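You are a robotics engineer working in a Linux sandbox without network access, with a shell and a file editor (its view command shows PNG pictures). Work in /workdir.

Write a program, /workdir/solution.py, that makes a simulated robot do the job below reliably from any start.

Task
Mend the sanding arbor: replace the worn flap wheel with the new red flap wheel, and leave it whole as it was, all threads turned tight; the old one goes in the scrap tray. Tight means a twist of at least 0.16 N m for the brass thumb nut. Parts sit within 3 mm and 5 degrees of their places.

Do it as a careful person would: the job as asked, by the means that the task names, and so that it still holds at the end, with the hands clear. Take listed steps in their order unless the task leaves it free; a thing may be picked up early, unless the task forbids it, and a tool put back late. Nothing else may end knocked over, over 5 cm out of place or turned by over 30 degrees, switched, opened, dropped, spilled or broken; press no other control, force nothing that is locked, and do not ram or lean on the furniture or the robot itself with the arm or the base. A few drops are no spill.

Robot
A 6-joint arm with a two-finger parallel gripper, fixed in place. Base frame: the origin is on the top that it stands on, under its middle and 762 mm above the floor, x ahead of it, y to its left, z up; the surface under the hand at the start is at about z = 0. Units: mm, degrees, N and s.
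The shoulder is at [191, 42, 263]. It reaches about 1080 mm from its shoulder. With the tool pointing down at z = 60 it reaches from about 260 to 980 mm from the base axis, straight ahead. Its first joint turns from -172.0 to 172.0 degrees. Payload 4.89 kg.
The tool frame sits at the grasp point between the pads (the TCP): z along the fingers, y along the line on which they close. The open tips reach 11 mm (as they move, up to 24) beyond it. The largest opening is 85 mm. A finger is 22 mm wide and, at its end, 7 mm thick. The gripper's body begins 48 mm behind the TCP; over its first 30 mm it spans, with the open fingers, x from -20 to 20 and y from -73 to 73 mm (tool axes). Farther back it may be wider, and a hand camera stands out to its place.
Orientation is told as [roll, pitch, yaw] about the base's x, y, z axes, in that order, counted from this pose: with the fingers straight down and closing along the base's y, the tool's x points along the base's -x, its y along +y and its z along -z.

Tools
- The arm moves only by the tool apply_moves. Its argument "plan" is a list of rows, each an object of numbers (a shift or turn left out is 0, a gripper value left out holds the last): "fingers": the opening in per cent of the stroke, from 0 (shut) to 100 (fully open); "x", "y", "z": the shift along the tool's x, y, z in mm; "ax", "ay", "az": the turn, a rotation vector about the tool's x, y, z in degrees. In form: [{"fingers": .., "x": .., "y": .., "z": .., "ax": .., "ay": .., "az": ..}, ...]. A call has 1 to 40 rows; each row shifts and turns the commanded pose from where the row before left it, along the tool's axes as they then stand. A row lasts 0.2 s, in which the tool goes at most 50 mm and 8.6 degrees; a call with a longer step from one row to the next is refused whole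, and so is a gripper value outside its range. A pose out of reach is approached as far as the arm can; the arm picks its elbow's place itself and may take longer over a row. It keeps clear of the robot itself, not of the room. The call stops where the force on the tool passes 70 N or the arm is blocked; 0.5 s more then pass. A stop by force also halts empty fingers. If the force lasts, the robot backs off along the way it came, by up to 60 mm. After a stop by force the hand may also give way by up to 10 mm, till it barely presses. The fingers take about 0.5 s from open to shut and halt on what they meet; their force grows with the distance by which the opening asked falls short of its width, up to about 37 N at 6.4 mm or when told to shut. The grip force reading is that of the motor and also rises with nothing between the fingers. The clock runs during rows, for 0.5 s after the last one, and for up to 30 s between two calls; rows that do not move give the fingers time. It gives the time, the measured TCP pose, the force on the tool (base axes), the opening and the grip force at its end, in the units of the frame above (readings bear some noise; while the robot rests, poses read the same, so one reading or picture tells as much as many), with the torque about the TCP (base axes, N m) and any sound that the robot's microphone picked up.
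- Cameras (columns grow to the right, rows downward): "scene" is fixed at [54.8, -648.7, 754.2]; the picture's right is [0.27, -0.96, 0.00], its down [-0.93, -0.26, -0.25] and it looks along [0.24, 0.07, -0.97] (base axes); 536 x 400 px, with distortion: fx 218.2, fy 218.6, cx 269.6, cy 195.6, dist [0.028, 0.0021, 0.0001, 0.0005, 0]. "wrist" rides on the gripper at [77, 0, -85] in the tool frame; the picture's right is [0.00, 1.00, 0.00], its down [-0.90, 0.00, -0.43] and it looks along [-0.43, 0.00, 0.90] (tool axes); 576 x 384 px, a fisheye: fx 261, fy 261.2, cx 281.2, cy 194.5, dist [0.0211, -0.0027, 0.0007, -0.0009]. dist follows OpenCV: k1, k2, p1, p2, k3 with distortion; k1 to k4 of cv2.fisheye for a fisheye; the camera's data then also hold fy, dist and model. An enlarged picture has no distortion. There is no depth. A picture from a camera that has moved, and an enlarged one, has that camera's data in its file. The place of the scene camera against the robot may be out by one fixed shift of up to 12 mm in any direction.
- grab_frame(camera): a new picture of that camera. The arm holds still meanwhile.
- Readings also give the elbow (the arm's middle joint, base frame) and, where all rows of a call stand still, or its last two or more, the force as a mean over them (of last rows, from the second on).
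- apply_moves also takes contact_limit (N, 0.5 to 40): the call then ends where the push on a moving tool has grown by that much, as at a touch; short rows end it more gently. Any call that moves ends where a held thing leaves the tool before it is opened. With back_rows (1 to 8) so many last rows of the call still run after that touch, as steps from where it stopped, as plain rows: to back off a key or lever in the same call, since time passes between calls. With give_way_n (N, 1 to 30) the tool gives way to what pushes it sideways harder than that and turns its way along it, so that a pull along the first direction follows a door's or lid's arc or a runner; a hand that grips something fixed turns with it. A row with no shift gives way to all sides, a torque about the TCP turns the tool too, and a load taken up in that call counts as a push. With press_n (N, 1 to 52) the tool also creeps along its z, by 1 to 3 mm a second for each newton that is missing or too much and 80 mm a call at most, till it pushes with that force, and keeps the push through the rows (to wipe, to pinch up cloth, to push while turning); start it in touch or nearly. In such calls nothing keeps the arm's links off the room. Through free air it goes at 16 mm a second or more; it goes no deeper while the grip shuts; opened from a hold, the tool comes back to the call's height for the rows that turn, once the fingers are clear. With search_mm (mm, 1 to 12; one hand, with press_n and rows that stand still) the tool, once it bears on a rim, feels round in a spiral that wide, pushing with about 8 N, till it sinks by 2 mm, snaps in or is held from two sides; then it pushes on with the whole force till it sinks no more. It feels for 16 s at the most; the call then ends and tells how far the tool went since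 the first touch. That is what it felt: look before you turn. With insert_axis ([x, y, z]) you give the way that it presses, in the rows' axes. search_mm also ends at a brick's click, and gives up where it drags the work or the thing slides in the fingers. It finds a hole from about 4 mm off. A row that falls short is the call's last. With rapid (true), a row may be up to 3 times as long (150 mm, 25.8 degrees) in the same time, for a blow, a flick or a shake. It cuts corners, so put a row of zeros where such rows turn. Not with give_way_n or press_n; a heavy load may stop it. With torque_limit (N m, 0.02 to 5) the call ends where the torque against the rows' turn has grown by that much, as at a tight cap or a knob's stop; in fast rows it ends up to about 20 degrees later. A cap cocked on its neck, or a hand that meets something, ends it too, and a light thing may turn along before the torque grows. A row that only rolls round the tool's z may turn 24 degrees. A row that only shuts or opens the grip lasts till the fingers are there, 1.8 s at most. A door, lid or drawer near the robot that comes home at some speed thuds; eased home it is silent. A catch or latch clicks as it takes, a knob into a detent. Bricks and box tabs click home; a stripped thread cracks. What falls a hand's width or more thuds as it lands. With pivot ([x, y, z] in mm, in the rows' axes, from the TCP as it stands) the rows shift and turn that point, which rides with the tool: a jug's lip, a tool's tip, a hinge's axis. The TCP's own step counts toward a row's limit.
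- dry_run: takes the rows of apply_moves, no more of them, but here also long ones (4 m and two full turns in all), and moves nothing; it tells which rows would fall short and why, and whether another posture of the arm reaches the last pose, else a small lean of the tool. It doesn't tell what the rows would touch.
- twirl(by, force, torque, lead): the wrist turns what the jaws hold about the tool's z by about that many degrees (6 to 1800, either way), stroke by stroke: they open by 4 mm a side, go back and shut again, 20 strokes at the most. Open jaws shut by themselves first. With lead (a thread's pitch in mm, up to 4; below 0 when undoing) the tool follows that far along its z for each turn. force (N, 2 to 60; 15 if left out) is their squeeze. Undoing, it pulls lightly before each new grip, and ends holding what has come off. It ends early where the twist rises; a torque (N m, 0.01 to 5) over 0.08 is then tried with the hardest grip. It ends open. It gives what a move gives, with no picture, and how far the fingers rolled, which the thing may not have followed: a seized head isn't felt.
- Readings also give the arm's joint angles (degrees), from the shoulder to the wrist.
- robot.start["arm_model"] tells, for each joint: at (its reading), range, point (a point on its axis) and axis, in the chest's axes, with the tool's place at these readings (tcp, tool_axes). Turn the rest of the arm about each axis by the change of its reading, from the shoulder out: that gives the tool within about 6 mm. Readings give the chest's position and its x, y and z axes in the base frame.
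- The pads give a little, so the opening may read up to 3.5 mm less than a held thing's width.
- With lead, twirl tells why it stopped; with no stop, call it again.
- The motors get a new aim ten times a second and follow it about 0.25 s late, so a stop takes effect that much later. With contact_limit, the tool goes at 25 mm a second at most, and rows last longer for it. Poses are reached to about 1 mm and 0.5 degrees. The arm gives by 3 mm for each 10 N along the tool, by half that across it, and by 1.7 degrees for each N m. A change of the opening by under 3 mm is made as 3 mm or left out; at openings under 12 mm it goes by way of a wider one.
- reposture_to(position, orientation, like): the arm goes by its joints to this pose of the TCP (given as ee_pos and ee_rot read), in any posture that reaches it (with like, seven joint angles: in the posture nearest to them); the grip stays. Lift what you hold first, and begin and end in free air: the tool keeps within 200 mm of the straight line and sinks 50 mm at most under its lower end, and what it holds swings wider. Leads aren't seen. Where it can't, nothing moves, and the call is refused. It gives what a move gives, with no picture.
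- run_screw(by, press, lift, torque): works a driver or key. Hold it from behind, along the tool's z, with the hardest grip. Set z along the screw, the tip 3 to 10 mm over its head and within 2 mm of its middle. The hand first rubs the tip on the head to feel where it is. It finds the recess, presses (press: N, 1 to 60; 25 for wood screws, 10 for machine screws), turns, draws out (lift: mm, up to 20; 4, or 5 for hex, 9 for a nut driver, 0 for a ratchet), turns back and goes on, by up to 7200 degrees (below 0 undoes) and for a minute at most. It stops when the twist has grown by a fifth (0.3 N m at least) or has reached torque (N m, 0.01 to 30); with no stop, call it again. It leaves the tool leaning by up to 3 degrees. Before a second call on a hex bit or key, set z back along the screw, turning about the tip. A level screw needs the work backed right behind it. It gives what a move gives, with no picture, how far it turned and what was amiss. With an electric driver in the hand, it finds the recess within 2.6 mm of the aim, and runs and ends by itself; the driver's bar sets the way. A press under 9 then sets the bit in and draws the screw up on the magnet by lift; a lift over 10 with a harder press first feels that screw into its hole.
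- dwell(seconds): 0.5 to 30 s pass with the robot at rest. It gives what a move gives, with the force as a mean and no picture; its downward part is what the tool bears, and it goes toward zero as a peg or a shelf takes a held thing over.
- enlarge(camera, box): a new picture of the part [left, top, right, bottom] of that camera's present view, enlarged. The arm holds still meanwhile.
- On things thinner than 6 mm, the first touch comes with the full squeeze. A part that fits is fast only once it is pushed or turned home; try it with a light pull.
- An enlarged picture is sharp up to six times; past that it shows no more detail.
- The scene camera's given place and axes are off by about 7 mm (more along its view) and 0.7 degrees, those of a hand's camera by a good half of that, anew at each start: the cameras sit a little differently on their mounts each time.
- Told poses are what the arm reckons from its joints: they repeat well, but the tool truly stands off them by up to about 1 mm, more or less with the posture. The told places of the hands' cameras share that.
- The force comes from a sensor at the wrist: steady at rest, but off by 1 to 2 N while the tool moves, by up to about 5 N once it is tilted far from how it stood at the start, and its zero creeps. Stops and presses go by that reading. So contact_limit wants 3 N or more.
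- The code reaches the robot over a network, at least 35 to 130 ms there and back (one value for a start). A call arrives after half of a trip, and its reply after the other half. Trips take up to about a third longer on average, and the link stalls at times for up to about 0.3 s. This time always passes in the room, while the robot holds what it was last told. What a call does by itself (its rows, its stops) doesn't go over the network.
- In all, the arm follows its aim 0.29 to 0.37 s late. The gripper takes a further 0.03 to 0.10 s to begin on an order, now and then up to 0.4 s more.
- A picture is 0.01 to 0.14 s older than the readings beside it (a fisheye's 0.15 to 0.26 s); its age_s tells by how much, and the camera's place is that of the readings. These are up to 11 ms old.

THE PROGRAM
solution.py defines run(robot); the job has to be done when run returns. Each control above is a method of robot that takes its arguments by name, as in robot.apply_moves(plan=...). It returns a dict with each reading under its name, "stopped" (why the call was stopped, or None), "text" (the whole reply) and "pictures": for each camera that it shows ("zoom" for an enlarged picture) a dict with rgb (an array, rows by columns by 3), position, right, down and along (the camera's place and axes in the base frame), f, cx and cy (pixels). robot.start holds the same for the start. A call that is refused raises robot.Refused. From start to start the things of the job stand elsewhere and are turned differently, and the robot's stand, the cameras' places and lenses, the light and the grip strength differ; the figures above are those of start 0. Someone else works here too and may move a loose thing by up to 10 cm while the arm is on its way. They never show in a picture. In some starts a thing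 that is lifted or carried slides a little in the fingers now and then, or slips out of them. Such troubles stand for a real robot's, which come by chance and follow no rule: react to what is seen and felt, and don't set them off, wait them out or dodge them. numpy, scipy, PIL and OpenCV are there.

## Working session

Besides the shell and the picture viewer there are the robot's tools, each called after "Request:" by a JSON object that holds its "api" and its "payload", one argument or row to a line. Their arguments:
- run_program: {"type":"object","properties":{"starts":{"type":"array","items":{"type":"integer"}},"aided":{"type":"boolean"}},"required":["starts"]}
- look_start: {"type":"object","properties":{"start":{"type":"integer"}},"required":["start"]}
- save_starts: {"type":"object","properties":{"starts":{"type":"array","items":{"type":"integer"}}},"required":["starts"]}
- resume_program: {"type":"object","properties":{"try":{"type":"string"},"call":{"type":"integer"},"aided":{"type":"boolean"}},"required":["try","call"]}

Start 0 reads:
t: 0.0
ee_pos: [312.2, -347.4, 370.6]
ee_rot: [0.0, 0.0, 0.0]
ft_force: [0.0, 0.0, 0.0]
moment: [0.0, 0.0, 0.0]
gripper_width: 85.3
gripper_force: 0.0
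joint angles: [-72.2, -10.6, 0.0, 110.6, 100.0, 90.0, -72.2]
elbow: [42.9, 77.0, 681.2]
chest position: [0.1, 0.0, 263.1]
chest axes: [[1.0, 0.0, 0.0], [0.0, 1.0, 0.0], [0.0, 0.0, 1.0]]
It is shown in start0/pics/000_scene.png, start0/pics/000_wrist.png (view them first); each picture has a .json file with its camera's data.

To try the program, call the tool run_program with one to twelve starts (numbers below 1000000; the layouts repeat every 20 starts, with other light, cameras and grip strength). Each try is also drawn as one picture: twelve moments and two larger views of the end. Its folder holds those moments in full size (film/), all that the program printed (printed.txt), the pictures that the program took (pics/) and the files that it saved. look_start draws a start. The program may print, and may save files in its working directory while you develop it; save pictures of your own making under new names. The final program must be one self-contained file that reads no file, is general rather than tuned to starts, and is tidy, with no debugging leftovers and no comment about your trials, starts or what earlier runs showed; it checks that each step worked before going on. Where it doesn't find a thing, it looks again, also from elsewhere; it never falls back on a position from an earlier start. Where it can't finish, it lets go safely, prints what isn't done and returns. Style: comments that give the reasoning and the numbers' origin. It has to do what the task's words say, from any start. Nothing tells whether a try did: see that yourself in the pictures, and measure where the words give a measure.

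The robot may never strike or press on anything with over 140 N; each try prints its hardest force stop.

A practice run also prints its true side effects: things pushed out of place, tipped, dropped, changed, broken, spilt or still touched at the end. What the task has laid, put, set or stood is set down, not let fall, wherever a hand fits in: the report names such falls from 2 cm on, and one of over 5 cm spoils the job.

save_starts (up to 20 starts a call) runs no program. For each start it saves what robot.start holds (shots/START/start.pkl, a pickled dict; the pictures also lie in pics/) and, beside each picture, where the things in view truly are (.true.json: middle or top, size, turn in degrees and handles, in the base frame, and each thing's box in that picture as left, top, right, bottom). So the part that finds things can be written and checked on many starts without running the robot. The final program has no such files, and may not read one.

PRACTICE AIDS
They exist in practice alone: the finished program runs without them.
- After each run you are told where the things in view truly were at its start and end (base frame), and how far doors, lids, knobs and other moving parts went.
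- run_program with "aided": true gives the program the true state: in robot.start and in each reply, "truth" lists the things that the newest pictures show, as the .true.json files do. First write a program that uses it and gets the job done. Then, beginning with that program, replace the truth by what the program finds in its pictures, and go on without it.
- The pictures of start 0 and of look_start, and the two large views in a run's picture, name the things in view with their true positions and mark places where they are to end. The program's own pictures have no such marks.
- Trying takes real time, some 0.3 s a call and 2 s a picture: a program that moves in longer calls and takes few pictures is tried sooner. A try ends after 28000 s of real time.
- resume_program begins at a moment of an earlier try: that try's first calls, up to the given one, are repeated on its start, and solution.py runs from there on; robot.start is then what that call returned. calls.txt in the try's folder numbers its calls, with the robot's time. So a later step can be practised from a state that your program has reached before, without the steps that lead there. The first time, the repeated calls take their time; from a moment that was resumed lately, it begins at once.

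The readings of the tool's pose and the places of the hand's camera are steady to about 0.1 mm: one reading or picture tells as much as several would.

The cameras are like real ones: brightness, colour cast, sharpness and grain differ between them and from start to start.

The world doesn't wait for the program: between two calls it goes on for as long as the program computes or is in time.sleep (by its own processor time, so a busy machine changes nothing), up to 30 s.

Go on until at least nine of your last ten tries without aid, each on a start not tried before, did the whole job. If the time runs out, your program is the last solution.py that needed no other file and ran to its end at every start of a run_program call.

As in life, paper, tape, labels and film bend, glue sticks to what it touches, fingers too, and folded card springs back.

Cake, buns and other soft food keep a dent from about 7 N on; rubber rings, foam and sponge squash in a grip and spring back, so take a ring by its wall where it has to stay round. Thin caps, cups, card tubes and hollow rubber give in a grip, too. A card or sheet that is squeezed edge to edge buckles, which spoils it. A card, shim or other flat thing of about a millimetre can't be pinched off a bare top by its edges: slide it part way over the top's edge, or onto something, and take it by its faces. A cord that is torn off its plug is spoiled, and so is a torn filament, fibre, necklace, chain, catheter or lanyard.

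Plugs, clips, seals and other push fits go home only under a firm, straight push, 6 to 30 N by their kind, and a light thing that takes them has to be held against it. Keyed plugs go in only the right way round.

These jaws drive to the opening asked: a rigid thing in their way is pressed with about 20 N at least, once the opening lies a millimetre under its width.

```bash
cd /workdir; ls -laR . | head -50; cat start0/pics/*.json; nproc; free -g; python3 -c "import cv2, numpy, scipy; print(cv2.__version__, numpy.__version__, scipy.__version__)"
```

```text
.:
total 16
drwxr-xr-x  4 agent agent 4096 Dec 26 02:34 .
drwxr-xr-x 22 root  root  4096 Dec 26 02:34 ..
drwxr-xr-x  2 agent agent 4096 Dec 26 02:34 pics
drwxr-xr-x  3 agent agent 4096 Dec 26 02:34 start0

./pics:
total 8
drwxr-xr-x 2 agent agent 4096 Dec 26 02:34 .
drwxr-xr-x 4 agent agent 4096 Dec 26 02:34 ..

./start0:
total 12
drwxr-xr-x 3 agent agent 4096 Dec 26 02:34 .
drwxr-xr-x 4 agent agent 4096 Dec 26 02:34 ..
drwxr-xr-x 2 agent agent 4096 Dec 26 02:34 pics

./start0/pics:
total 648
drwxr-xr-x 2 agent agent   4096 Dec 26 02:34 .
drwxr-xr-x 3 agent agent   4096 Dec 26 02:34 ..
-rw-r--r-- 1 agent agent    271 Jan  1  1970 000_scene.json
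-rw-r--r-- 1 agent agent 332280 Jan  1  1970 000_scene.png
-rw-r--r-- 1 agent agent    263 Jan  1  1970 000_wrist.json
-rw-r--r-- 1 agent agent 308506 Jan  1  1970 000_wrist.png
{"position": [54.8, -648.7, 754.2], "right": [0.2721, -0.9623, 0.0], "down": [-0.9315, -0.2635, -0.2507], "along": [0.2412, 0.0682, -0.9681], "f": 218.2, "cx": 269.6, "cy": 195.6, "fy": 218.6, "dist": [0.028, 0.0021, 0.0001, 0.0005, 0], "model": "radial", "age_s": 0.064}{"position": [234.9, -347.2, 454.1], "right": [-0.0001, 1.0, 0.0001], "down": [0.9028, 0.0, 0.43], "along": [0.43, 0.0001, -0.9028], "f": 261.0, "cx": 281.2, "cy": 194.5, "fy": 261.2, "dist": [0.0211, -0.0027, 0.0007, -0.0009], "model": "fisheye", "age_s": 0.215}2
               total        used        free      shared  buff/cache   available
Mem:               3           0           3           0           0           3
Swap:              0           0           0
4.12.0 2.3.5 1.16.1
```

View /workdir/start0/pics/000_scene.png

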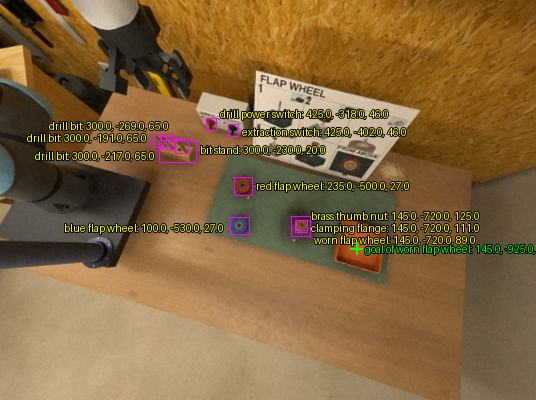

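View /workdir/start0/pics/000_wrist.png

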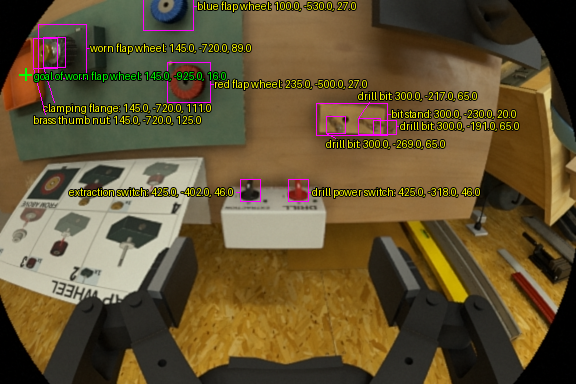

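Request:
{"api": "save_starts", "payload": {
  "starts": [0,1,2,3,4,5,6,7,8,9,10,11,12,13,14,15,16,17,18,19]
}}

```text
shots/0: start.pkl, pics/000_scene.true.json, pics/000_wrist.true.json
shots/1: start.pkl, pics/000_scene.true.json, pics/000_wrist.true.json
shots/2: start.pkl, pics/000_scene.true.json, pics/000_wrist.true.json
shots/3: start.pkl, pics/000_scene.true.json, pics/000_wrist.true.json
shots/4: start.pkl, pics/000_scene.true.json, pics/000_wrist.true.json
shots/5: start.pkl, pics/000_scene.true.json, pics/000_wrist.true.json
shots/6: start.pkl, pics/000_scene.true.json, pics/000_wrist.true.json
shots/7: start.pkl, pics/000_scene.true.json, pics/000_wrist.true.json
shots/8: start.pkl, pics/000_scene.true.json, pics/000_wrist.true.json
shots/9: start.pkl, pics/000_scene.true.json, pics/000_wrist.true.json
shots/10: start.pkl, pics/000_scene.true.json, pics/000_wrist.true.json
shots/11: start.pkl, pics/000_scene.true.json, pics/000_wrist.true.json
shots/12: start.pkl, pics/000_scene.true.json, pics/000_wrist.true.json
shots/13: start.pkl, pics/000_scene.true.json, pics/000_wrist.true.json
shots/14: start.pkl, pics/000_scene.true.json, pics/000_wrist.true.json
shots/15: start.pkl, pics/000_scene.true.json, pics/000_wrist.true.json
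shots/16: start.pkl, pics/000_scene.true.json, pics/000_wrist.true.json
shots/17: start.pkl, pics/000_scene.true.json, pics/000_wrist.true.json
shots/18: start.pkl, pics/000_scene.true.json, pics/000_wrist.true.json
shots/19: start.pkl, pics/000_scene.true.json, pics/000_wrist.true.json
```

```bash
cd /workdir; ls -R shots/0; cat shots/0/pics/000_scene.true.json; echo; python3 -c "
import pickle
s=pickle.load(open('shots/0/start.pkl','rb'))
for k,v in s.items():
    if k=='pictures':
        for c,p in v.items(): print(c,{a:(b if a!='rgb' else b.shape) for a,b in p.items()})
    else: print(k,v)
"
```

```text
shots/0:
pics
start.pkl

shots/0/pics:
000_scene.json
000_scene.png
000_scene.true.json
000_wrist.json
000_wrist.png
000_wrist.true.json
{"time_s": 0.0, "things": [{"name": "red flap wheel", "centre": [235.0, -500.0, 27.0], "size": [58.0, 57.0, 30.0], "yaw": 171.0, "tilt": 0, "foot_top_z": [12.0, 42.0], "box": [234, 177, 252, 195]}, {"name": "clamping flange", "centre": [145.0, -720.0, 111.0], "size": [36.0, 34.0, 13.0], "yaw": -90.0, "tilt": 0, "foot_top_z": [104.0, 117.0], "box": [295, 220, 307, 232]}, {"name": "brass thumb nut", "centre": [145.0, -720.0, 125.0], "size": [30.0, 30.0, 15.0], "yaw": -90.0, "tilt": 0, "foot_top_z": [118.0, 133.0], "box": [296, 220, 307, 230]}, {"name": "worn flap wheel", "centre": [145.0, -720.0, 89.0], "size": [58.0, 57.0, 30.0], "yaw": -90.0, "tilt": 0, "foot_top_z": [74.0, 104.0], "box": [291, 216, 310, 236]}, {"name": "scrap tray", "top": [145.0, -925.0, 16.0], "size": [134.0, 134.0], "yaw": -90.0}, {"name": "drill bit", "centre": [300.0, -269.0, 65.0], "size": [12.0, 12.0, 113.0], "yaw": -90.0, "tilt": 180, "foot_top_z": [8.0, 121.0], "box": [175, 139, 188, 153]}, {"name": "drill bit", "centre": [300.0, -217.0, 65.0], "size":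 [8.0, 8.0, 113.0], "yaw": -90.0, "tilt": 180, "foot_top_z": [8.0, 121.0], "box": [161, 136, 174, 149]}, {"name": "drill bit", "centre": [300.0, -191.0, 65.0], "size": [6.0, 6.0, 113.0], "yaw": -90.0, "tilt": 180, "foot_top_z": [8.0, 121.0], "box": [153, 134, 166, 147]}, {"name": "drill power switch", "centre": [425.0, -318.0, 46.0], "handles": [[418.0, -318.0, 46.0]], "moves": "turns", "axis": [1.0, 0.0, 0.0], "pivot": [435.0, -318.0, 46.0], "now": 0.0, "shut_open": [0.0, 90.0], "box": [206, 118, 216, 130]}, {"name": "extraction switch", "centre": [425.0, -402.0, 46.0], "handles": [[418.0, -402.0, 46.0]], "moves": "turns", "axis": [1.0, 0.0, 0.0], "pivot": [435.0, -402.0, 46.0], "now": 0.0, "shut_open": [0.0, 90.0], "box": [228, 124, 238, 136]}, {"name": "bit stand", "centre": [300.0, -230.0, 20.0], "size": [110.0, 44.0, 40.0], "yaw": -90.0, "tilt": 0, "foot_top_z": [0.0, 40.0], "box": [159, 140, 196, 162]}, {"name": "blue flap wheel", "centre": [100.0, -530.0, 27.0], "size": [58.0, 57.0, 30.0], "yaw": -90.0, "tilt": 0, "foot_top_z": [12.0, 42.0], "box": [230, 217, 249, 234]}]}
stopped None
text t: 0.0
ee_pos: [312.2, -347.4, 370.6]
ee_rot: [0.0, 0.0, 0.0]
ft_force: [0.0, 0.0, 0.0]
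moment: [0.0, 0.0, 0.0]
gripper_width: 85.3
gripper_force: 0.0
joint angles: [-72.2, -10.6, 0.0, 110.6, 100.0, 90.0, -72.2]
elbow: [42.9, 77.0, 681.2]
chest position: [0.1, 0.0, 263.1]
chest axes: [[1.0, 0.0, 0.0], [0.0, 1.0, 0.0], [0.0, 0.0, 1.0]]
t 0.0
ee_pos [312.2, -347.4, 370.6]
ee_rot [0.0, 0.0, 0.0]
ft_force [0.0, 0.0, 0.0]
moment [0.0, 0.0, 0.0]
gripper_width 85.3
gripper_force 0.0
joint angles [-72.2, -10.6, 0.0, 110.6, 100.0, 90.0, -72.2]
elbow [42.9, 77.0, 681.2]
chest position [0.1, 0.0, 263.1]
chest axes [[1.0, 0.0, 0.0], [0.0, 1.0, 0.0], [0.0, 0.0, 1.0]]
scene {'position': array([  54.8, -648.7,  754.2]), 'right': array([ 0.2721, -0.9623,  0.    ]), 'down': array([-0.9315, -0.2635, -0.2507]), 'along': array([ 0.2412,  0.0682, -0.9681]), 'f': 218.2, 'cx': 269.6, 'cy': 195.6, 'fy': 218.6, 'dist': array([0.028 , 0.0021, 0.0001, 0.0005, 0.    ]), 'model': 'radial', 'age_s': 0.064, 'rgb': (400, 536, 3)}
wrist {'position': array([ 234.9, -347.2,  454.1]), 'right': array([-1.e-04,  1.e+00,  1.e-04]), 'down': array([0.9028, 0.    , 0.43  ]), 'along': array([ 4.300e-01,  1.000e-04, -9.028e-01]), 'f': 261.0, 'cx': 281.2, 'cy': 194.5, 'fy': 261.2, 'dist': array([ 0.0211, -0.0027,  0.0007, -0.0009]), 'model': 'fisheye', 'age_s': 0.215, 'rgb': (384, 576, 3)}
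arm_model {'at': [-72.2, -10.62, 0.0, 110.62, 100.0, 90.0, -72.21], 'range': [[-170.0, 170.0], [-95.0, 112.0], [0.0, 0.0], [2.0, 164.0], [-66.0, 273.0], [-170.0, 170.0], [-175.0, 175.0]], 'point': [[60.0, 0.0, 0.0], [191.4, 42.2, 0.0], [191.4, 42.2, 0.0], [42.7, 76.7, 417.8], [160.7, -290.9, 349.7], [281.6, -252.0, 349.7], [312.2, -347.3, 249.7]], 'axis': [[0.0, 0.0, 1.0], [0.9521, 0.3057, 0.0], [0.0, 0.0, 0.0], [0.9521, 0.3057, 0.0], [-0.9521, -0.3057, 0.0], [-0.3057, 0.9521, -0.0001], [0.0001, -0.0001, -1.0]], 'slides': [False, False, False, False, False, False, False], 'tcp': [312.2, -347.3, 107.7], 'tool_axes': [[-1.0, -0.0002, -0.0001], [-0.0002, 1.0, -0.0001], [0.0001, -0.0001, -1.0]]}
```

```bash
cd /workdir; python3 -c "
import pickle,json,numpy as np
from PIL import Image
for i in range(20):
    s=pickle.load(open(f'shots/{i}/start.pkl','rb'))
    t=json.load(open(f'shots/{i}/pics/000_scene.true.json'))['things']
    print(i,s['ee_pos'],s['ee_rot'],s['joint angles'],s['pictures']['scene']['position'],s['pictures']['scene']['f'],s['chest position'])
    for x in t:
        if 'drill' in x['name'] or 'switch' in x['name']: continue
        print('    ',x['name'],x.get('centre',x.get('top')),x.get('size'),x.get('yaw'),x.get('foot_top_z'))
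for k in range(5):
    W=Image.new('RGB',(536*2+0,800))
    for j in range(4):
        s=pickle.load(open(f'shots/{k*4+j}/start.pkl','rb'))
        W.paste(Image.fromarray(s['pictures']['scene']['rgb']),((j%2)*536,(j//2)*400))
    W.save(f'/tmp/sc{k}.png')
"
```

```text
0 [312.2, -347.4, 370.6] [0.0, 0.0, 0.0] [-72.2, -10.6, 0.0, 110.6, 100.0, 90.0, -72.2] [  54.8 -648.7  754.2] 218.2 [0.1, 0.0, 263.1]
     red flap wheel [235.0, -500.0, 27.0] [58.0, 57.0, 30.0] 171.0 [12.0, 42.0]
     clamping flange [145.0, -720.0, 111.0] [36.0, 34.0, 13.0] -90.0 [104.0, 117.0]
     brass thumb nut [145.0, -720.0, 125.0] [30.0, 30.0, 15.0] -90.0 [118.0, 133.0]
     worn flap wheel [145.0, -720.0, 89.0] [58.0, 57.0, 30.0] -90.0 [74.0, 104.0]
     scrap tray [145.0, -925.0, 16.0] [134.0, 134.0] -90.0 None
     bit stand [300.0, -230.0, 20.0] [110.0, 44.0, 40.0] -90.0 [0.0, 40.0]
     blue flap wheel [100.0, -530.0, 27.0] [58.0, 57.0, 30.0] -90.0 [12.0, 42.0]
1 [399.3, -400.9, 343.1] [0.0, 0.0, 0.0] [-64.5, 4.0, 0.0, 101.1, 105.1, 90.0, -64.5] [ 225.8 -648.9  754.5] 282.6 [0.0, -0.0, 263.0]
     red flap wheel [255.0, -381.0, 27.0] [58.0, 57.0, 30.0] 31.0 [12.0, 42.0]
     clamping flange [195.0, -620.0, 111.0] [36.0, 34.0, 13.0] -90.0 [104.0, 117.0]
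     brass thumb nut [195.0, -620.0, 125.0] [30.0, 30.0, 15.0] -90.0 [118.0, 133.0]
     worn flap wheel [195.0, -620.0, 89.0] [58.0, 57.0, 30.0] -90.0 [74.0, 104.0]
     scrap tray [195.0, -825.0, 16.0] [134.0, 134.0] -90.0 None
     flap wheel leaflet [497.0, -627.0, 143.0] [420.0, 145.0, 287.0] -91.0 [0.0, 287.0]
     blue flap wheel [150.0, -430.0, 27.0] [58.0, 57.0, 30.0] -90.0 [12.0, 42.0]
     bit stand [350.0, -130.0, 20.0] [110.0, 44.0, 40.0] -90.0 [0.0, 40.0]
     flap wheel board [250.0, -620.0, 15.0] [620.0, 300.0, 30.0] -90.0 [0.0, 30.0]
     arbor holder [195.0, -620.0, 69.0] [100.0, 80.0, 113.0] -90.0 [12.0, 125.0]
2 [391.0, -316.1, 317.6] [0.0, 0.0, 0.0] [-60.7, -4.5, 0.0, 113.4, 108.9, 90.0, -60.7] [  61.7 -645.1  598.1] 221.2 [0.2, -0.0, 263.1]
     red flap wheel [356.0, -620.0, 27.0] [58.0, 57.0, 30.0] 122.0 [12.0, 42.0]
     clamping flange [245.0, -720.0, 111.0] [36.0, 34.0, 13.0] -90.0 [104.0, 117.0]
     brass thumb nut [245.0, -720.0, 125.0] [30.0, 30.0, 15.0] -90.0 [118.0, 133.0]
     worn flap wheel [245.0, -720.0, 89.0] [58.0, 57.0, 30.0] -90.0 [74.0, 104.0]
     scrap tray [245.0, -925.0, 16.0] [134.0, 134.0] -90.0 None
     bit stand [400.0, -230.0, 20.0] [110.0, 44.0, 40.0] -90.0 [0.0, 40.0]
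     blue flap wheel [200.0, -530.0, 27.0] [58.0, 57.0, 30.0] -90.0 [12.0, 42.0]
     flap wheel leaflet [545.0, -676.0, 143.0] [420.0, 145.0, 287.0] -89.0 [0.0, 287.0]
3 [377.8, -445.0, 322.3] [0.0, 0.1, 0.0] [-68.7, 7.7, 0.0, 100.1, 107.7, 90.1, -68.6] [  61.2 -647.8  597. ] 254.7 [0.2, 0.1, 262.9]
     red flap wheel [298.0, -518.0, 27.0] [58.0, 57.0, 30.0] -30.0 [12.0, 42.0]
     clamping flange [195.0, -670.0, 111.0] [36.0, 34.0, 13.0] -90.0 [104.0, 117.0]
     brass thumb nut [195.0, -670.0, 125.0] [30.0, 30.0, 15.0] -90.0 [118.0, 133.0]
     worn flap wheel [195.0, -670.0, 89.0] [58.0, 57.0, 30.0] -90.0 [74.0, 104.0]
     scrap tray [195.0, -875.0, 16.0] [134.0, 134.0] -90.0 None
     flap wheel leaflet [493.0, -686.0, 143.0] [420.0, 145.0, 287.0] -90.0 [0.0, 287.0]
     blue flap wheel [150.0, -480.0, 27.0] [58.0, 57.0, 30.0] -90.0 [12.0, 42.0]
     bit stand [350.0, -180.0, 20.0] [110.0, 44.0, 40.0] -90.0 [0.0, 40.0]
     flap wheel board [250.0, -670.0, 15.0] [620.0, 300.0, 30.0] -90.0 [0.0, 30.0]
     arbor holder [195.0, -670.0, 69.0] [100.0, 80.0, 113.0] -90.0 [12.0, 125.0]
4 [113.6, -483.8, 338.9] [0.0, 0.0, 0.0] [-99.7, -1.2, 0.0, 107.1, 105.8, 90.0, -99.7] [ 390.  -655.4  757.1] 193.9 [0.0, 0.0, 262.9]
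     red flap wheel [316.0, -450.0, 27.0] [58.0, 57.0, 30.0] 103.0 [12.0, 42.0]
     clamping flange [195.0, -670.0, 111.0] [36.0, 34.0, 13.0] -90.0 [104.0, 117.0]
     brass thumb nut [195.0, -670.0, 125.0] [30.0, 30.0, 15.0] -90.0 [118.0, 133.0]
     worn flap wheel [195.0, -670.0, 89.0] [58.0, 57.0, 30.0] -90.0 [74.0, 104.0]
     scrap tray [195.0, -875.0, 16.0] [134.0, 134.0] -90.0 None
     blue flap wheel [150.0, -480.0, 27.0] [58.0, 57.0, 30.0] -90.0 [12.0, 42.0]
     arbor holder [195.0, -670.0, 69.0] [100.0, 80.0, 113.0] -90.0 [12.0, 125.0]
     flap wheel board [250.0, -670.0, 15.0] [620.0, 300.0, 30.0] -90.0 [0.0, 30.0]
5 [26.3, -556.6, 294.1] [0.0, 0.0, -0.1] [-107.4, 10.5, 0.0, 101.2, 111.7, 90.0, -107.3] [ 387.4 -653.9  758.4] 253.6 [-0.0, 0.2, 262.8]
     red flap wheel [93.0, -657.0, 25.0] [58.0, 57.0, 30.0] -164.0 [-3.0, 53.0]
     clamping flange [195.0, -670.0, 111.0] [36.0, 34.0, 13.0] -90.0 [104.0, 117.0]
     brass thumb nut [195.0, -670.0, 125.0] [30.0, 30.0, 15.0] -90.0 [118.0, 133.0]
     worn flap wheel [195.0, -670.0, 89.0] [58.0, 57.0, 30.0] -90.0 [74.0, 104.0]
     scrap tray [195.0, -875.0, 16.0] [134.0, 134.0] -90.0 None
     blue flap wheel [150.0, -480.0, 27.0] [58.0, 57.0, 30.0] -90.0 [12.0, 42.0]
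     arbor holder [195.0, -670.0, 69.0] [100.0, 80.0, 113.0] -90.0 [12.0, 125.0]
     flap wheel board [250.0, -670.0, 15.0] [620.0, 300.0, 30.0] -90.0 [0.0, 30.0]
6 [65.0, -595.0, 370.3] [-0.1, 0.0, 0.0] [-102.6, 12.6, 0.0, 87.0, 99.7, 90.0, -102.6] [ 214.3 -653.4  594.7] 213.1 [0.1, 0.0, 262.9]
     red flap wheel [207.0, -554.0, 27.0] [58.0, 57.0, 30.0] -88.0 [12.0, 42.0]
     clamping flange [195.0, -670.0, 111.0] [36.0, 34.0, 13.0] -90.0 [104.0, 117.0]
     brass thumb nut [195.0, -670.0, 125.0] [30.0, 30.0, 15.0] -90.0 [118.0, 133.0]
     worn flap wheel [195.0, -670.0, 89.0] [58.0, 57.0, 30.0] -90.0 [74.0, 104.0]
     scrap tray [195.0, -875.0, 16.0] [134.0, 134.0] -90.0 None
     arbor holder [195.0, -670.0, 69.0] [100.0, 80.0, 113.0] -90.0 [12.0, 125.0]
     blue flap wheel [150.0, -480.0, 27.0] [58.0, 57.0, 30.0] -90.0 [12.0, 42.0]
     flap wheel board [250.0, -670.0, 15.0] [620.0, 300.0, 30.0] -90.0 [0.0, 30.0]
7 [352.7, -480.5, 365.0] [0.0, 0.0, 0.0] [-72.4, 8.4, 0.0, 92.9, 101.2, 90.0, -72.4] [  52.8 -649.1  753.7] 179.9 [0.0, 0.2, 263.1]
     red flap wheel [118.0, -619.0, 27.0] [58.0, 57.0, 30.0] -179.0 [12.0, 42.0]
     clamping flange [195.0, -720.0, 111.0] [36.0, 34.0, 13.0] -90.0 [104.0, 117.0]
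     brass thumb nut [195.0, -720.0, 125.0] [30.0, 30.0, 15.0] -90.0 [118.0, 133.0]
     worn flap wheel [195.0, -720.0, 89.0] [58.0, 57.0, 30.0] -90.0 [74.0, 104.0]
     scrap tray [195.0, -925.0, 16.0] [134.0, 134.0] -90.0 None
     flap wheel leaflet [490.0, -720.0, 143.0] [420.0, 145.0, 287.0] -90.0 [0.0, 287.0]
     blue flap wheel [150.0, -530.0, 27.0] [58.0, 57.0, 30.0] -90.0 [12.0, 42.0]
     bit stand [350.0, -230.0, 20.0] [110.0, 44.0, 40.0] -90.0 [0.0, 40.0]
     arbor holder [195.0, -720.0, 69.0] [100.0, 80.0, 113.0] -90.0 [12.0, 125.0]
     flap wheel board [250.0, -720.0, 15.0] [620.0, 300.0, 30.0] -90.0 [0.0, 30.0]
8 [399.6, -430.8, 327.9] [-0.1, 0.0, 0.0] [-65.9, 7.7, 0.0, 99.3, 107.0, 90.0, -65.9] [  62.  -648.4  597.5] 226.5 [0.0, -0.1, 263.1]
     red flap wheel [301.0, -408.0, 27.0] [58.0, 57.0, 30.0] 95.0 [12.0, 42.0]
     clamping flange [195.0, -570.0, 111.0] [36.0, 34.0, 13.0] -90.0 [104.0, 117.0]
     brass thumb nut [195.0, -570.0, 125.0] [30.0, 30.0, 15.0] -90.0 [118.0, 133.0]
     worn flap wheel [195.0, -570.0, 89.0] [58.0, 57.0, 30.0] -90.0 [74.0, 104.0]
     scrap tray [195.0, -775.0, 16.0] [134.0, 134.0] -90.0 None
     flap wheel leaflet [490.0, -570.0, 143.0] [420.0, 145.0, 287.0] -90.0 [0.0, 287.0]
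     flap wheel board [250.0, -570.0, 15.0] [620.0, 300.0, 30.0] -90.0 [0.0, 30.0]
     arbor holder [195.0, -570.0, 69.0] [100.0, 80.0, 113.0] -90.0 [12.0, 125.0]
     blue flap wheel [150.0, -380.0, 27.0] [58.0, 57.0, 30.0] -90.0 [12.0, 42.0]
9 [421.1, -353.0, 362.3] [0.0, 0.0, -0.1] [-59.7, 0.6, 0.0, 101.7, 102.3, 90.0, -59.6] [400.8 481.3 606.2] 206.1 [0.0, 0.1, 262.9]
     red flap wheel [320.0, -504.0, 27.0] [58.0, 57.0, 30.0] 106.0 [12.0, 42.0]
     clamping flange [245.0, -620.0, 111.0] [36.0, 34.0, 13.0] -90.0 [104.0, 117.0]
     brass thumb nut [245.0, -620.0, 125.0] [30.0, 30.0, 15.0] -90.0 [118.0, 133.0]
     worn flap wheel [245.0, -620.0, 89.0] [58.0, 57.0, 30.0] -90.0 [74.0, 104.0]
     scrap tray [245.0, -825.0, 16.0] [134.0, 134.0] -90.0 None
     flap wheel leaflet [544.0, -595.0, 143.0] [420.0, 145.0, 287.0] -90.0 [0.0, 287.0]
     blue flap wheel [200.0, -430.0, 27.0] [58.0, 57.0, 30.0] -90.0 [12.0, 42.0]
     bit stand [400.0, -130.0, 20.0] [110.0, 44.0, 40.0] -90.0 [0.0, 40.0]
     plywood strip [609.0, -692.0, 576.0] [533.0, 38.0, 15.0] -90.0 [568.0, 583.0]
10 [21.3, -560.0, 308.6] [0.1, 0.0, -0.1] [-107.8, 10.3, 0.0, 99.2, 109.4, 90.0, -107.6] [ 212.3 -647.5  595.3] 226.1 [0.1, -0.1, 263.1]
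     red flap wheel [225.0, -391.0, 27.0] [58.0, 57.0, 30.0] -141.0 [12.0, 42.0]
     clamping flange [145.0, -670.0, 111.0] [36.0, 34.0, 13.0] -90.0 [104.0, 117.0]
     brass thumb nut [145.0, -670.0, 125.0] [30.0, 30.0, 15.0] -90.0 [118.0, 133.0]
     worn flap wheel [145.0, -670.0, 89.0] [58.0, 57.0, 30.0] -90.0 [74.0, 104.0]
     scrap tray [145.0, -875.0, 16.0] [134.0, 134.0] -90.0 None
     blue flap wheel [100.0, -480.0, 27.0] [58.0, 57.0, 30.0] -90.0 [12.0, 42.0]
     arbor holder [145.0, -670.0, 69.0] [100.0, 80.0, 113.0] -90.0 [12.0, 125.0]
     flap wheel board [200.0, -670.0, 15.0] [620.0, 300.0, 30.0] -90.0 [0.0, 30.0]
     scrap tray [145.0, -875.0, 30.0] [140.0, 140.0, 35.0] -90.0 [12.0, 47.0]
11 [-175.9, -755.7, 290.1] [0.0, 0.0, 0.0] [-117.1, 43.1, 0.0, 52.9, 96.0, 90.0, -117.1] [ 391.5 -498.4  755.5] 269.3 [-0.1, 0.1, 263.1]
     red flap wheel [267.0, -392.0, 27.0] [58.0, 57.0, 30.0] -53.0 [12.0, 42.0]
     clamping flange [245.0, -670.0, 111.0] [36.0, 34.0, 13.0] -90.0 [104.0, 117.0]
     brass thumb nut [245.0, -670.0, 125.0] [30.0, 30.0, 15.0] -90.0 [118.0, 133.0]
     worn flap wheel [245.0, -670.0, 89.0] [58.0, 57.0, 30.0] -90.0 [74.0, 104.0]
     scrap tray [245.0, -875.0, 16.0] [134.0, 134.0] -90.0 None
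12 [81.9, -522.2, 340.8] [0.0, 0.0, -0.1] [-102.4, 3.7, 0.0, 101.8, 105.5, 90.0, -102.4] [ 212.9 -648.4  594.9] 224.5 [0.0, 0.2, 263.0]
     red flap wheel [3.0, -732.0, 27.0] [58.0, 57.0, 30.0] 8.0 [12.0, 42.0]
     clamping flange [95.0, -720.0, 111.0] [36.0, 34.0, 13.0] -90.0 [104.0, 117.0]
     brass thumb nut [95.0, -720.0, 125.0] [30.0, 30.0, 15.0] -90.0 [118.0, 133.0]
     worn flap wheel [95.0, -720.0, 89.0] [58.0, 57.0, 30.0] -90.0 [74.0, 104.0]
     scrap tray [95.0, -925.0, 16.0] [134.0, 134.0] -90.0 None
     blue flap wheel [50.0, -530.0, 27.0] [58.0, 57.0, 30.0] -90.0 [12.0, 42.0]
     arbor holder [95.0, -720.0, 69.0] [100.0, 80.0, 113.0] -90.0 [12.0, 125.0]
     flap wheel board [150.0, -720.0, 15.0] [620.0, 300.0, 30.0] -90.0 [0.0, 30.0]
     flap wheel leaflet [389.0, -720.0, 143.0] [420.0, 145.0, 287.0] -90.0 [0.0, 287.0]
13 [195.0, -423.6, 303.9] [0.0, 0.0, 0.0] [-89.9, -5.7, 0.0, 116.6, 110.9, 90.0, -89.9] [394.6 481.  609.6] 234.9 [0.1, 0.1, 263.1]
     red flap wheel [315.0, -338.0, 27.0] [58.0, 57.0, 30.0] 157.0 [12.0, 42.0]
     clamping flange [245.0, -620.0, 111.0] [36.0, 34.0, 13.0] -90.0 [104.0, 117.0]
     brass thumb nut [245.0, -620.0, 125.0] [30.0, 30.0, 15.0] -90.0 [118.0, 133.0]
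     worn flap wheel [245.0, -620.0, 89.0] [58.0, 57.0, 30.0] -90.0 [74.0, 104.0]
     scrap tray [245.0, -825.0, 16.0] [134.0, 134.0] -90.0 None
     blue flap wheel [200.0, -430.0, 27.0] [58.0, 57.0, 30.0] -90.0 [12.0, 42.0]
     arbor holder [245.0, -620.0, 69.0] [100.0, 80.0, 113.0] -90.0 [12.0, 125.0]
     flap wheel board [300.0, -620.0, 15.0] [620.0, 300.0, 30.0] -90.0 [0.0, 30.0]
     flap wheel leaflet [545.0, -627.0, 143.0] [420.0, 145.0, 287.0] -89.0 [0.0, 287.0]
14 [203.5, -601.0, 325.5] [0.0, 0.0, 0.0] [-89.1, 17.0, 0.0, 88.0, 105.1, 90.0, -89.1] [ 396.6 -508.3  595.7] 212.3 [0.1, 0.1, 262.8]
     red flap wheel [210.0, -504.0, 27.0] [58.0, 57.0, 30.0] -29.0 [12.0, 42.0]
     clamping flange [95.0, -670.0, 111.0] [36.0, 34.0, 13.0] -90.0 [104.0, 117.0]
     brass thumb nut [95.0, -670.0, 125.0] [30.0, 30.0, 15.0] -90.0 [118.0, 133.0]
     worn flap wheel [95.0, -670.0, 89.0] [58.0, 57.0, 30.0] -90.0 [74.0, 104.0]
     scrap tray [95.0, -875.0, 16.0] [134.0, 134.0] -90.0 None
     arbor holder [95.0, -670.0, 69.0] [100.0, 80.0, 113.0] -90.0 [12.0, 125.0]
     flap wheel board [150.0, -670.0, 15.0] [620.0, 300.0, 30.0] -90.0 [0.0, 30.0]
     flap wheel leaflet [395.0, -768.0, 143.0] [420.0, 145.0, 287.0] -90.0 [0.0, 287.0]
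     blue flap wheel [50.0, -480.0, 27.0] [58.0, 57.0, 30.0] -90.0 [12.0, 42.0]
     scrap tray [95.0, -875.0, 30.0] [140.0, 140.0, 35.0] -90.0 [12.0, 47.0]
15 [209.0, -456.9, 347.0] [0.0, 0.0, 0.0] [-88.1, -2.4, 0.0, 107.0, 104.6, 90.0, -88.1] [386.2 486.1 608.8] 258.8 [0.0, 0.1, 262.9]
     red flap wheel [293.0, -515.0, 27.0] [58.0, 57.0, 30.0] -116.0 [12.0, 42.0]
     clamping flange [145.0, -720.0, 111.0] [36.0, 34.0, 13.0] -90.0 [104.0, 117.0]
     brass thumb nut [145.0, -720.0, 125.0] [30.0, 30.0, 15.0] -90.0 [118.0, 133.0]
     worn flap wheel [145.0, -720.0, 89.0] [58.0, 57.0, 30.0] -90.0 [74.0, 104.0]
     scrap tray [145.0, -925.0, 16.0] [134.0, 134.0] -90.0 None
     blue flap wheel [100.0, -530.0, 27.0] [58.0, 57.0, 30.0] -90.0 [12.0, 42.0]
     bit stand [300.0, -230.0, 20.0] [110.0, 44.0, 40.0] -90.0 [0.0, 40.0]
     arbor holder [145.0, -720.0, 69.0] [100.0, 80.0, 113.0] -90.0 [12.0, 125.0]
     flap wheel leaflet [440.0, -720.0, 143.0] [420.0, 145.0, 287.0] -90.0 [0.0, 287.0]
     flap wheel board [200.0, -720.0, 15.0] [620.0, 300.0, 30.0] -90.0 [0.0, 30.0]
16 [-126.7, -367.0, 397.3] [0.1, 0.0, 0.0] [82.0, -91.4, 0.0, 81.9, -9.4, 90.0, 82.1] [391.  632.3 770.2] 275.6 [-0.2, 0.2, 263.0]
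     red flap wheel [191.0, -467.0, 27.0] [58.0, 57.0, 30.0] -156.0 [12.0, 42.0]
     clamping flange [195.0, -570.0, 111.0] [36.0, 34.0, 13.0] -90.0 [104.0, 117.0]
     brass thumb nut [195.0, -570.0, 125.0] [30.0, 30.0, 15.0] -90.0 [118.0, 133.0]
     worn flap wheel [195.0, -570.0, 89.0] [58.0, 57.0, 30.0] -90.0 [74.0, 104.0]
     scrap tray [195.0, -775.0, 16.0] [134.0, 134.0] -90.0 None
17 [91.3, -631.0, 344.3] [0.0, 0.0, -0.1] [-99.4, 18.3, 0.0, 83.5, 101.8, 90.0, -99.3] [ 396.6 -652.9  754. ] 230.3 [0.2, -0.2, 263.0]
     red flap wheel [217.0, -388.0, 27.0] [58.0, 57.0, 30.0] -71.0 [12.0, 42.0]
     clamping flange [145.0, -670.0, 111.0] [36.0, 34.0, 13.0] -90.0 [104.0, 117.0]
     brass thumb nut [145.0, -670.0, 125.0] [30.0, 30.0, 15.0] -90.0 [118.0, 133.0]
     worn flap wheel [145.0, -670.0, 89.0] [58.0, 57.0, 30.0] -90.0 [74.0, 104.0]
     scrap tray [145.0, -875.0, 16.0] [134.0, 134.0] -90.0 None
     arbor holder [145.0, -670.0, 69.0] [100.0, 80.0, 113.0] -90.0 [12.0, 125.0]
     blue flap wheel [100.0, -480.0, 27.0] [58.0, 57.0, 30.0] -90.0 [12.0, 42.0]
     flap wheel board [200.0, -670.0, 15.0] [620.0, 300.0, 30.0] -90.0 [0.0, 30.0]
     scrap tray [145.0, -875.0, 30.0] [140.0, 140.0, 35.0] -90.0 [12.0, 47.0]
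     flap wheel leaflet [439.0, -670.0, 143.0] [420.0, 145.0, 287.0] -90.0 [0.0, 287.0]
18 [312.4, 365.9, 290.6] [0.0, 0.0, 0.0] [37.9, -4.9, 0.0, 118.0, 113.1, 90.0, 37.8] [ 58.4 493.9 596.5] 219.4 [0.0, 0.0, 262.9]
     red flap wheel [84.0, 552.0, 27.0] [58.0, 57.0, 30.0] -122.0 [12.0, 42.0]
     clamping flange [265.0, 612.0, 111.0] [36.0, 34.0, 13.0] 45.0 [104.0, 117.0]
     brass thumb nut [265.0, 612.0, 125.0] [30.0, 30.0, 15.0] 45.0 [118.0, 133.0]
     worn flap wheel [265.0, 612.0, 89.0] [58.0, 57.0, 30.0] 45.0 [74.0, 104.0]
     scrap tray [410.0, 757.0, 16.0] [134.0, 134.0] 45.0 None
     blue flap wheel [163.0, 445.0, 27.0] [58.0, 57.0, 30.0] 45.0 [12.0, 42.0]
     arbor holder [265.0, 612.0, 69.0] [100.0, 80.0, 113.0] 45.0 [12.0, 125.0]
     flap wheel board [226.0, 650.0, 15.0] [620.0, 300.0, 30.0] 45.0 [0.0, 30.0]
19 [295.9, -388.9, 290.9] [-0.1, 0.0, 0.0] [-75.9, -3.5, 0.0, 116.7, 113.2, 90.0, -75.9] [ 224.7 -645.2  594.7] 203.5 [0.1, 0.1, 263.0]
     red flap wheel [328.0, -578.0, 27.0] [58.0, 57.0, 30.0] -3.0 [12.0, 42.0]
     clamping flange [245.0, -620.0, 111.0] [36.0, 34.0, 13.0] -90.0 [104.0, 117.0]
     brass thumb nut [245.0, -620.0, 125.0] [30.0, 30.0, 15.0] -90.0 [118.0, 133.0]
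     worn flap wheel [245.0, -620.0, 89.0] [58.0, 57.0, 30.0] -90.0 [74.0, 104.0]
     scrap tray [245.0, -825.0, 16.0] [134.0, 134.0] -90.0 None
     blue flap wheel [200.0, -430.0, 27.0] [58.0, 57.0, 30.0] -90.0 [12.0, 42.0]
     arbor holder [245.0, -620.0, 69.0] [100.0, 80.0, 113.0] -90.0 [12.0, 125.0]
     flap wheel board [300.0, -620.0, 15.0] [620.0, 300.0, 30.0] -90.0 [0.0, 30.0]
     flap wheel leaflet [539.0, -620.0, 143.0] [420.0, 145.0, 287.0] -90.0 [0.0, 287.0]
     bit stand [400.0, -130.0, 20.0] [110.0, 44.0, 40.0] -90.0 [0.0, 40.0]
```

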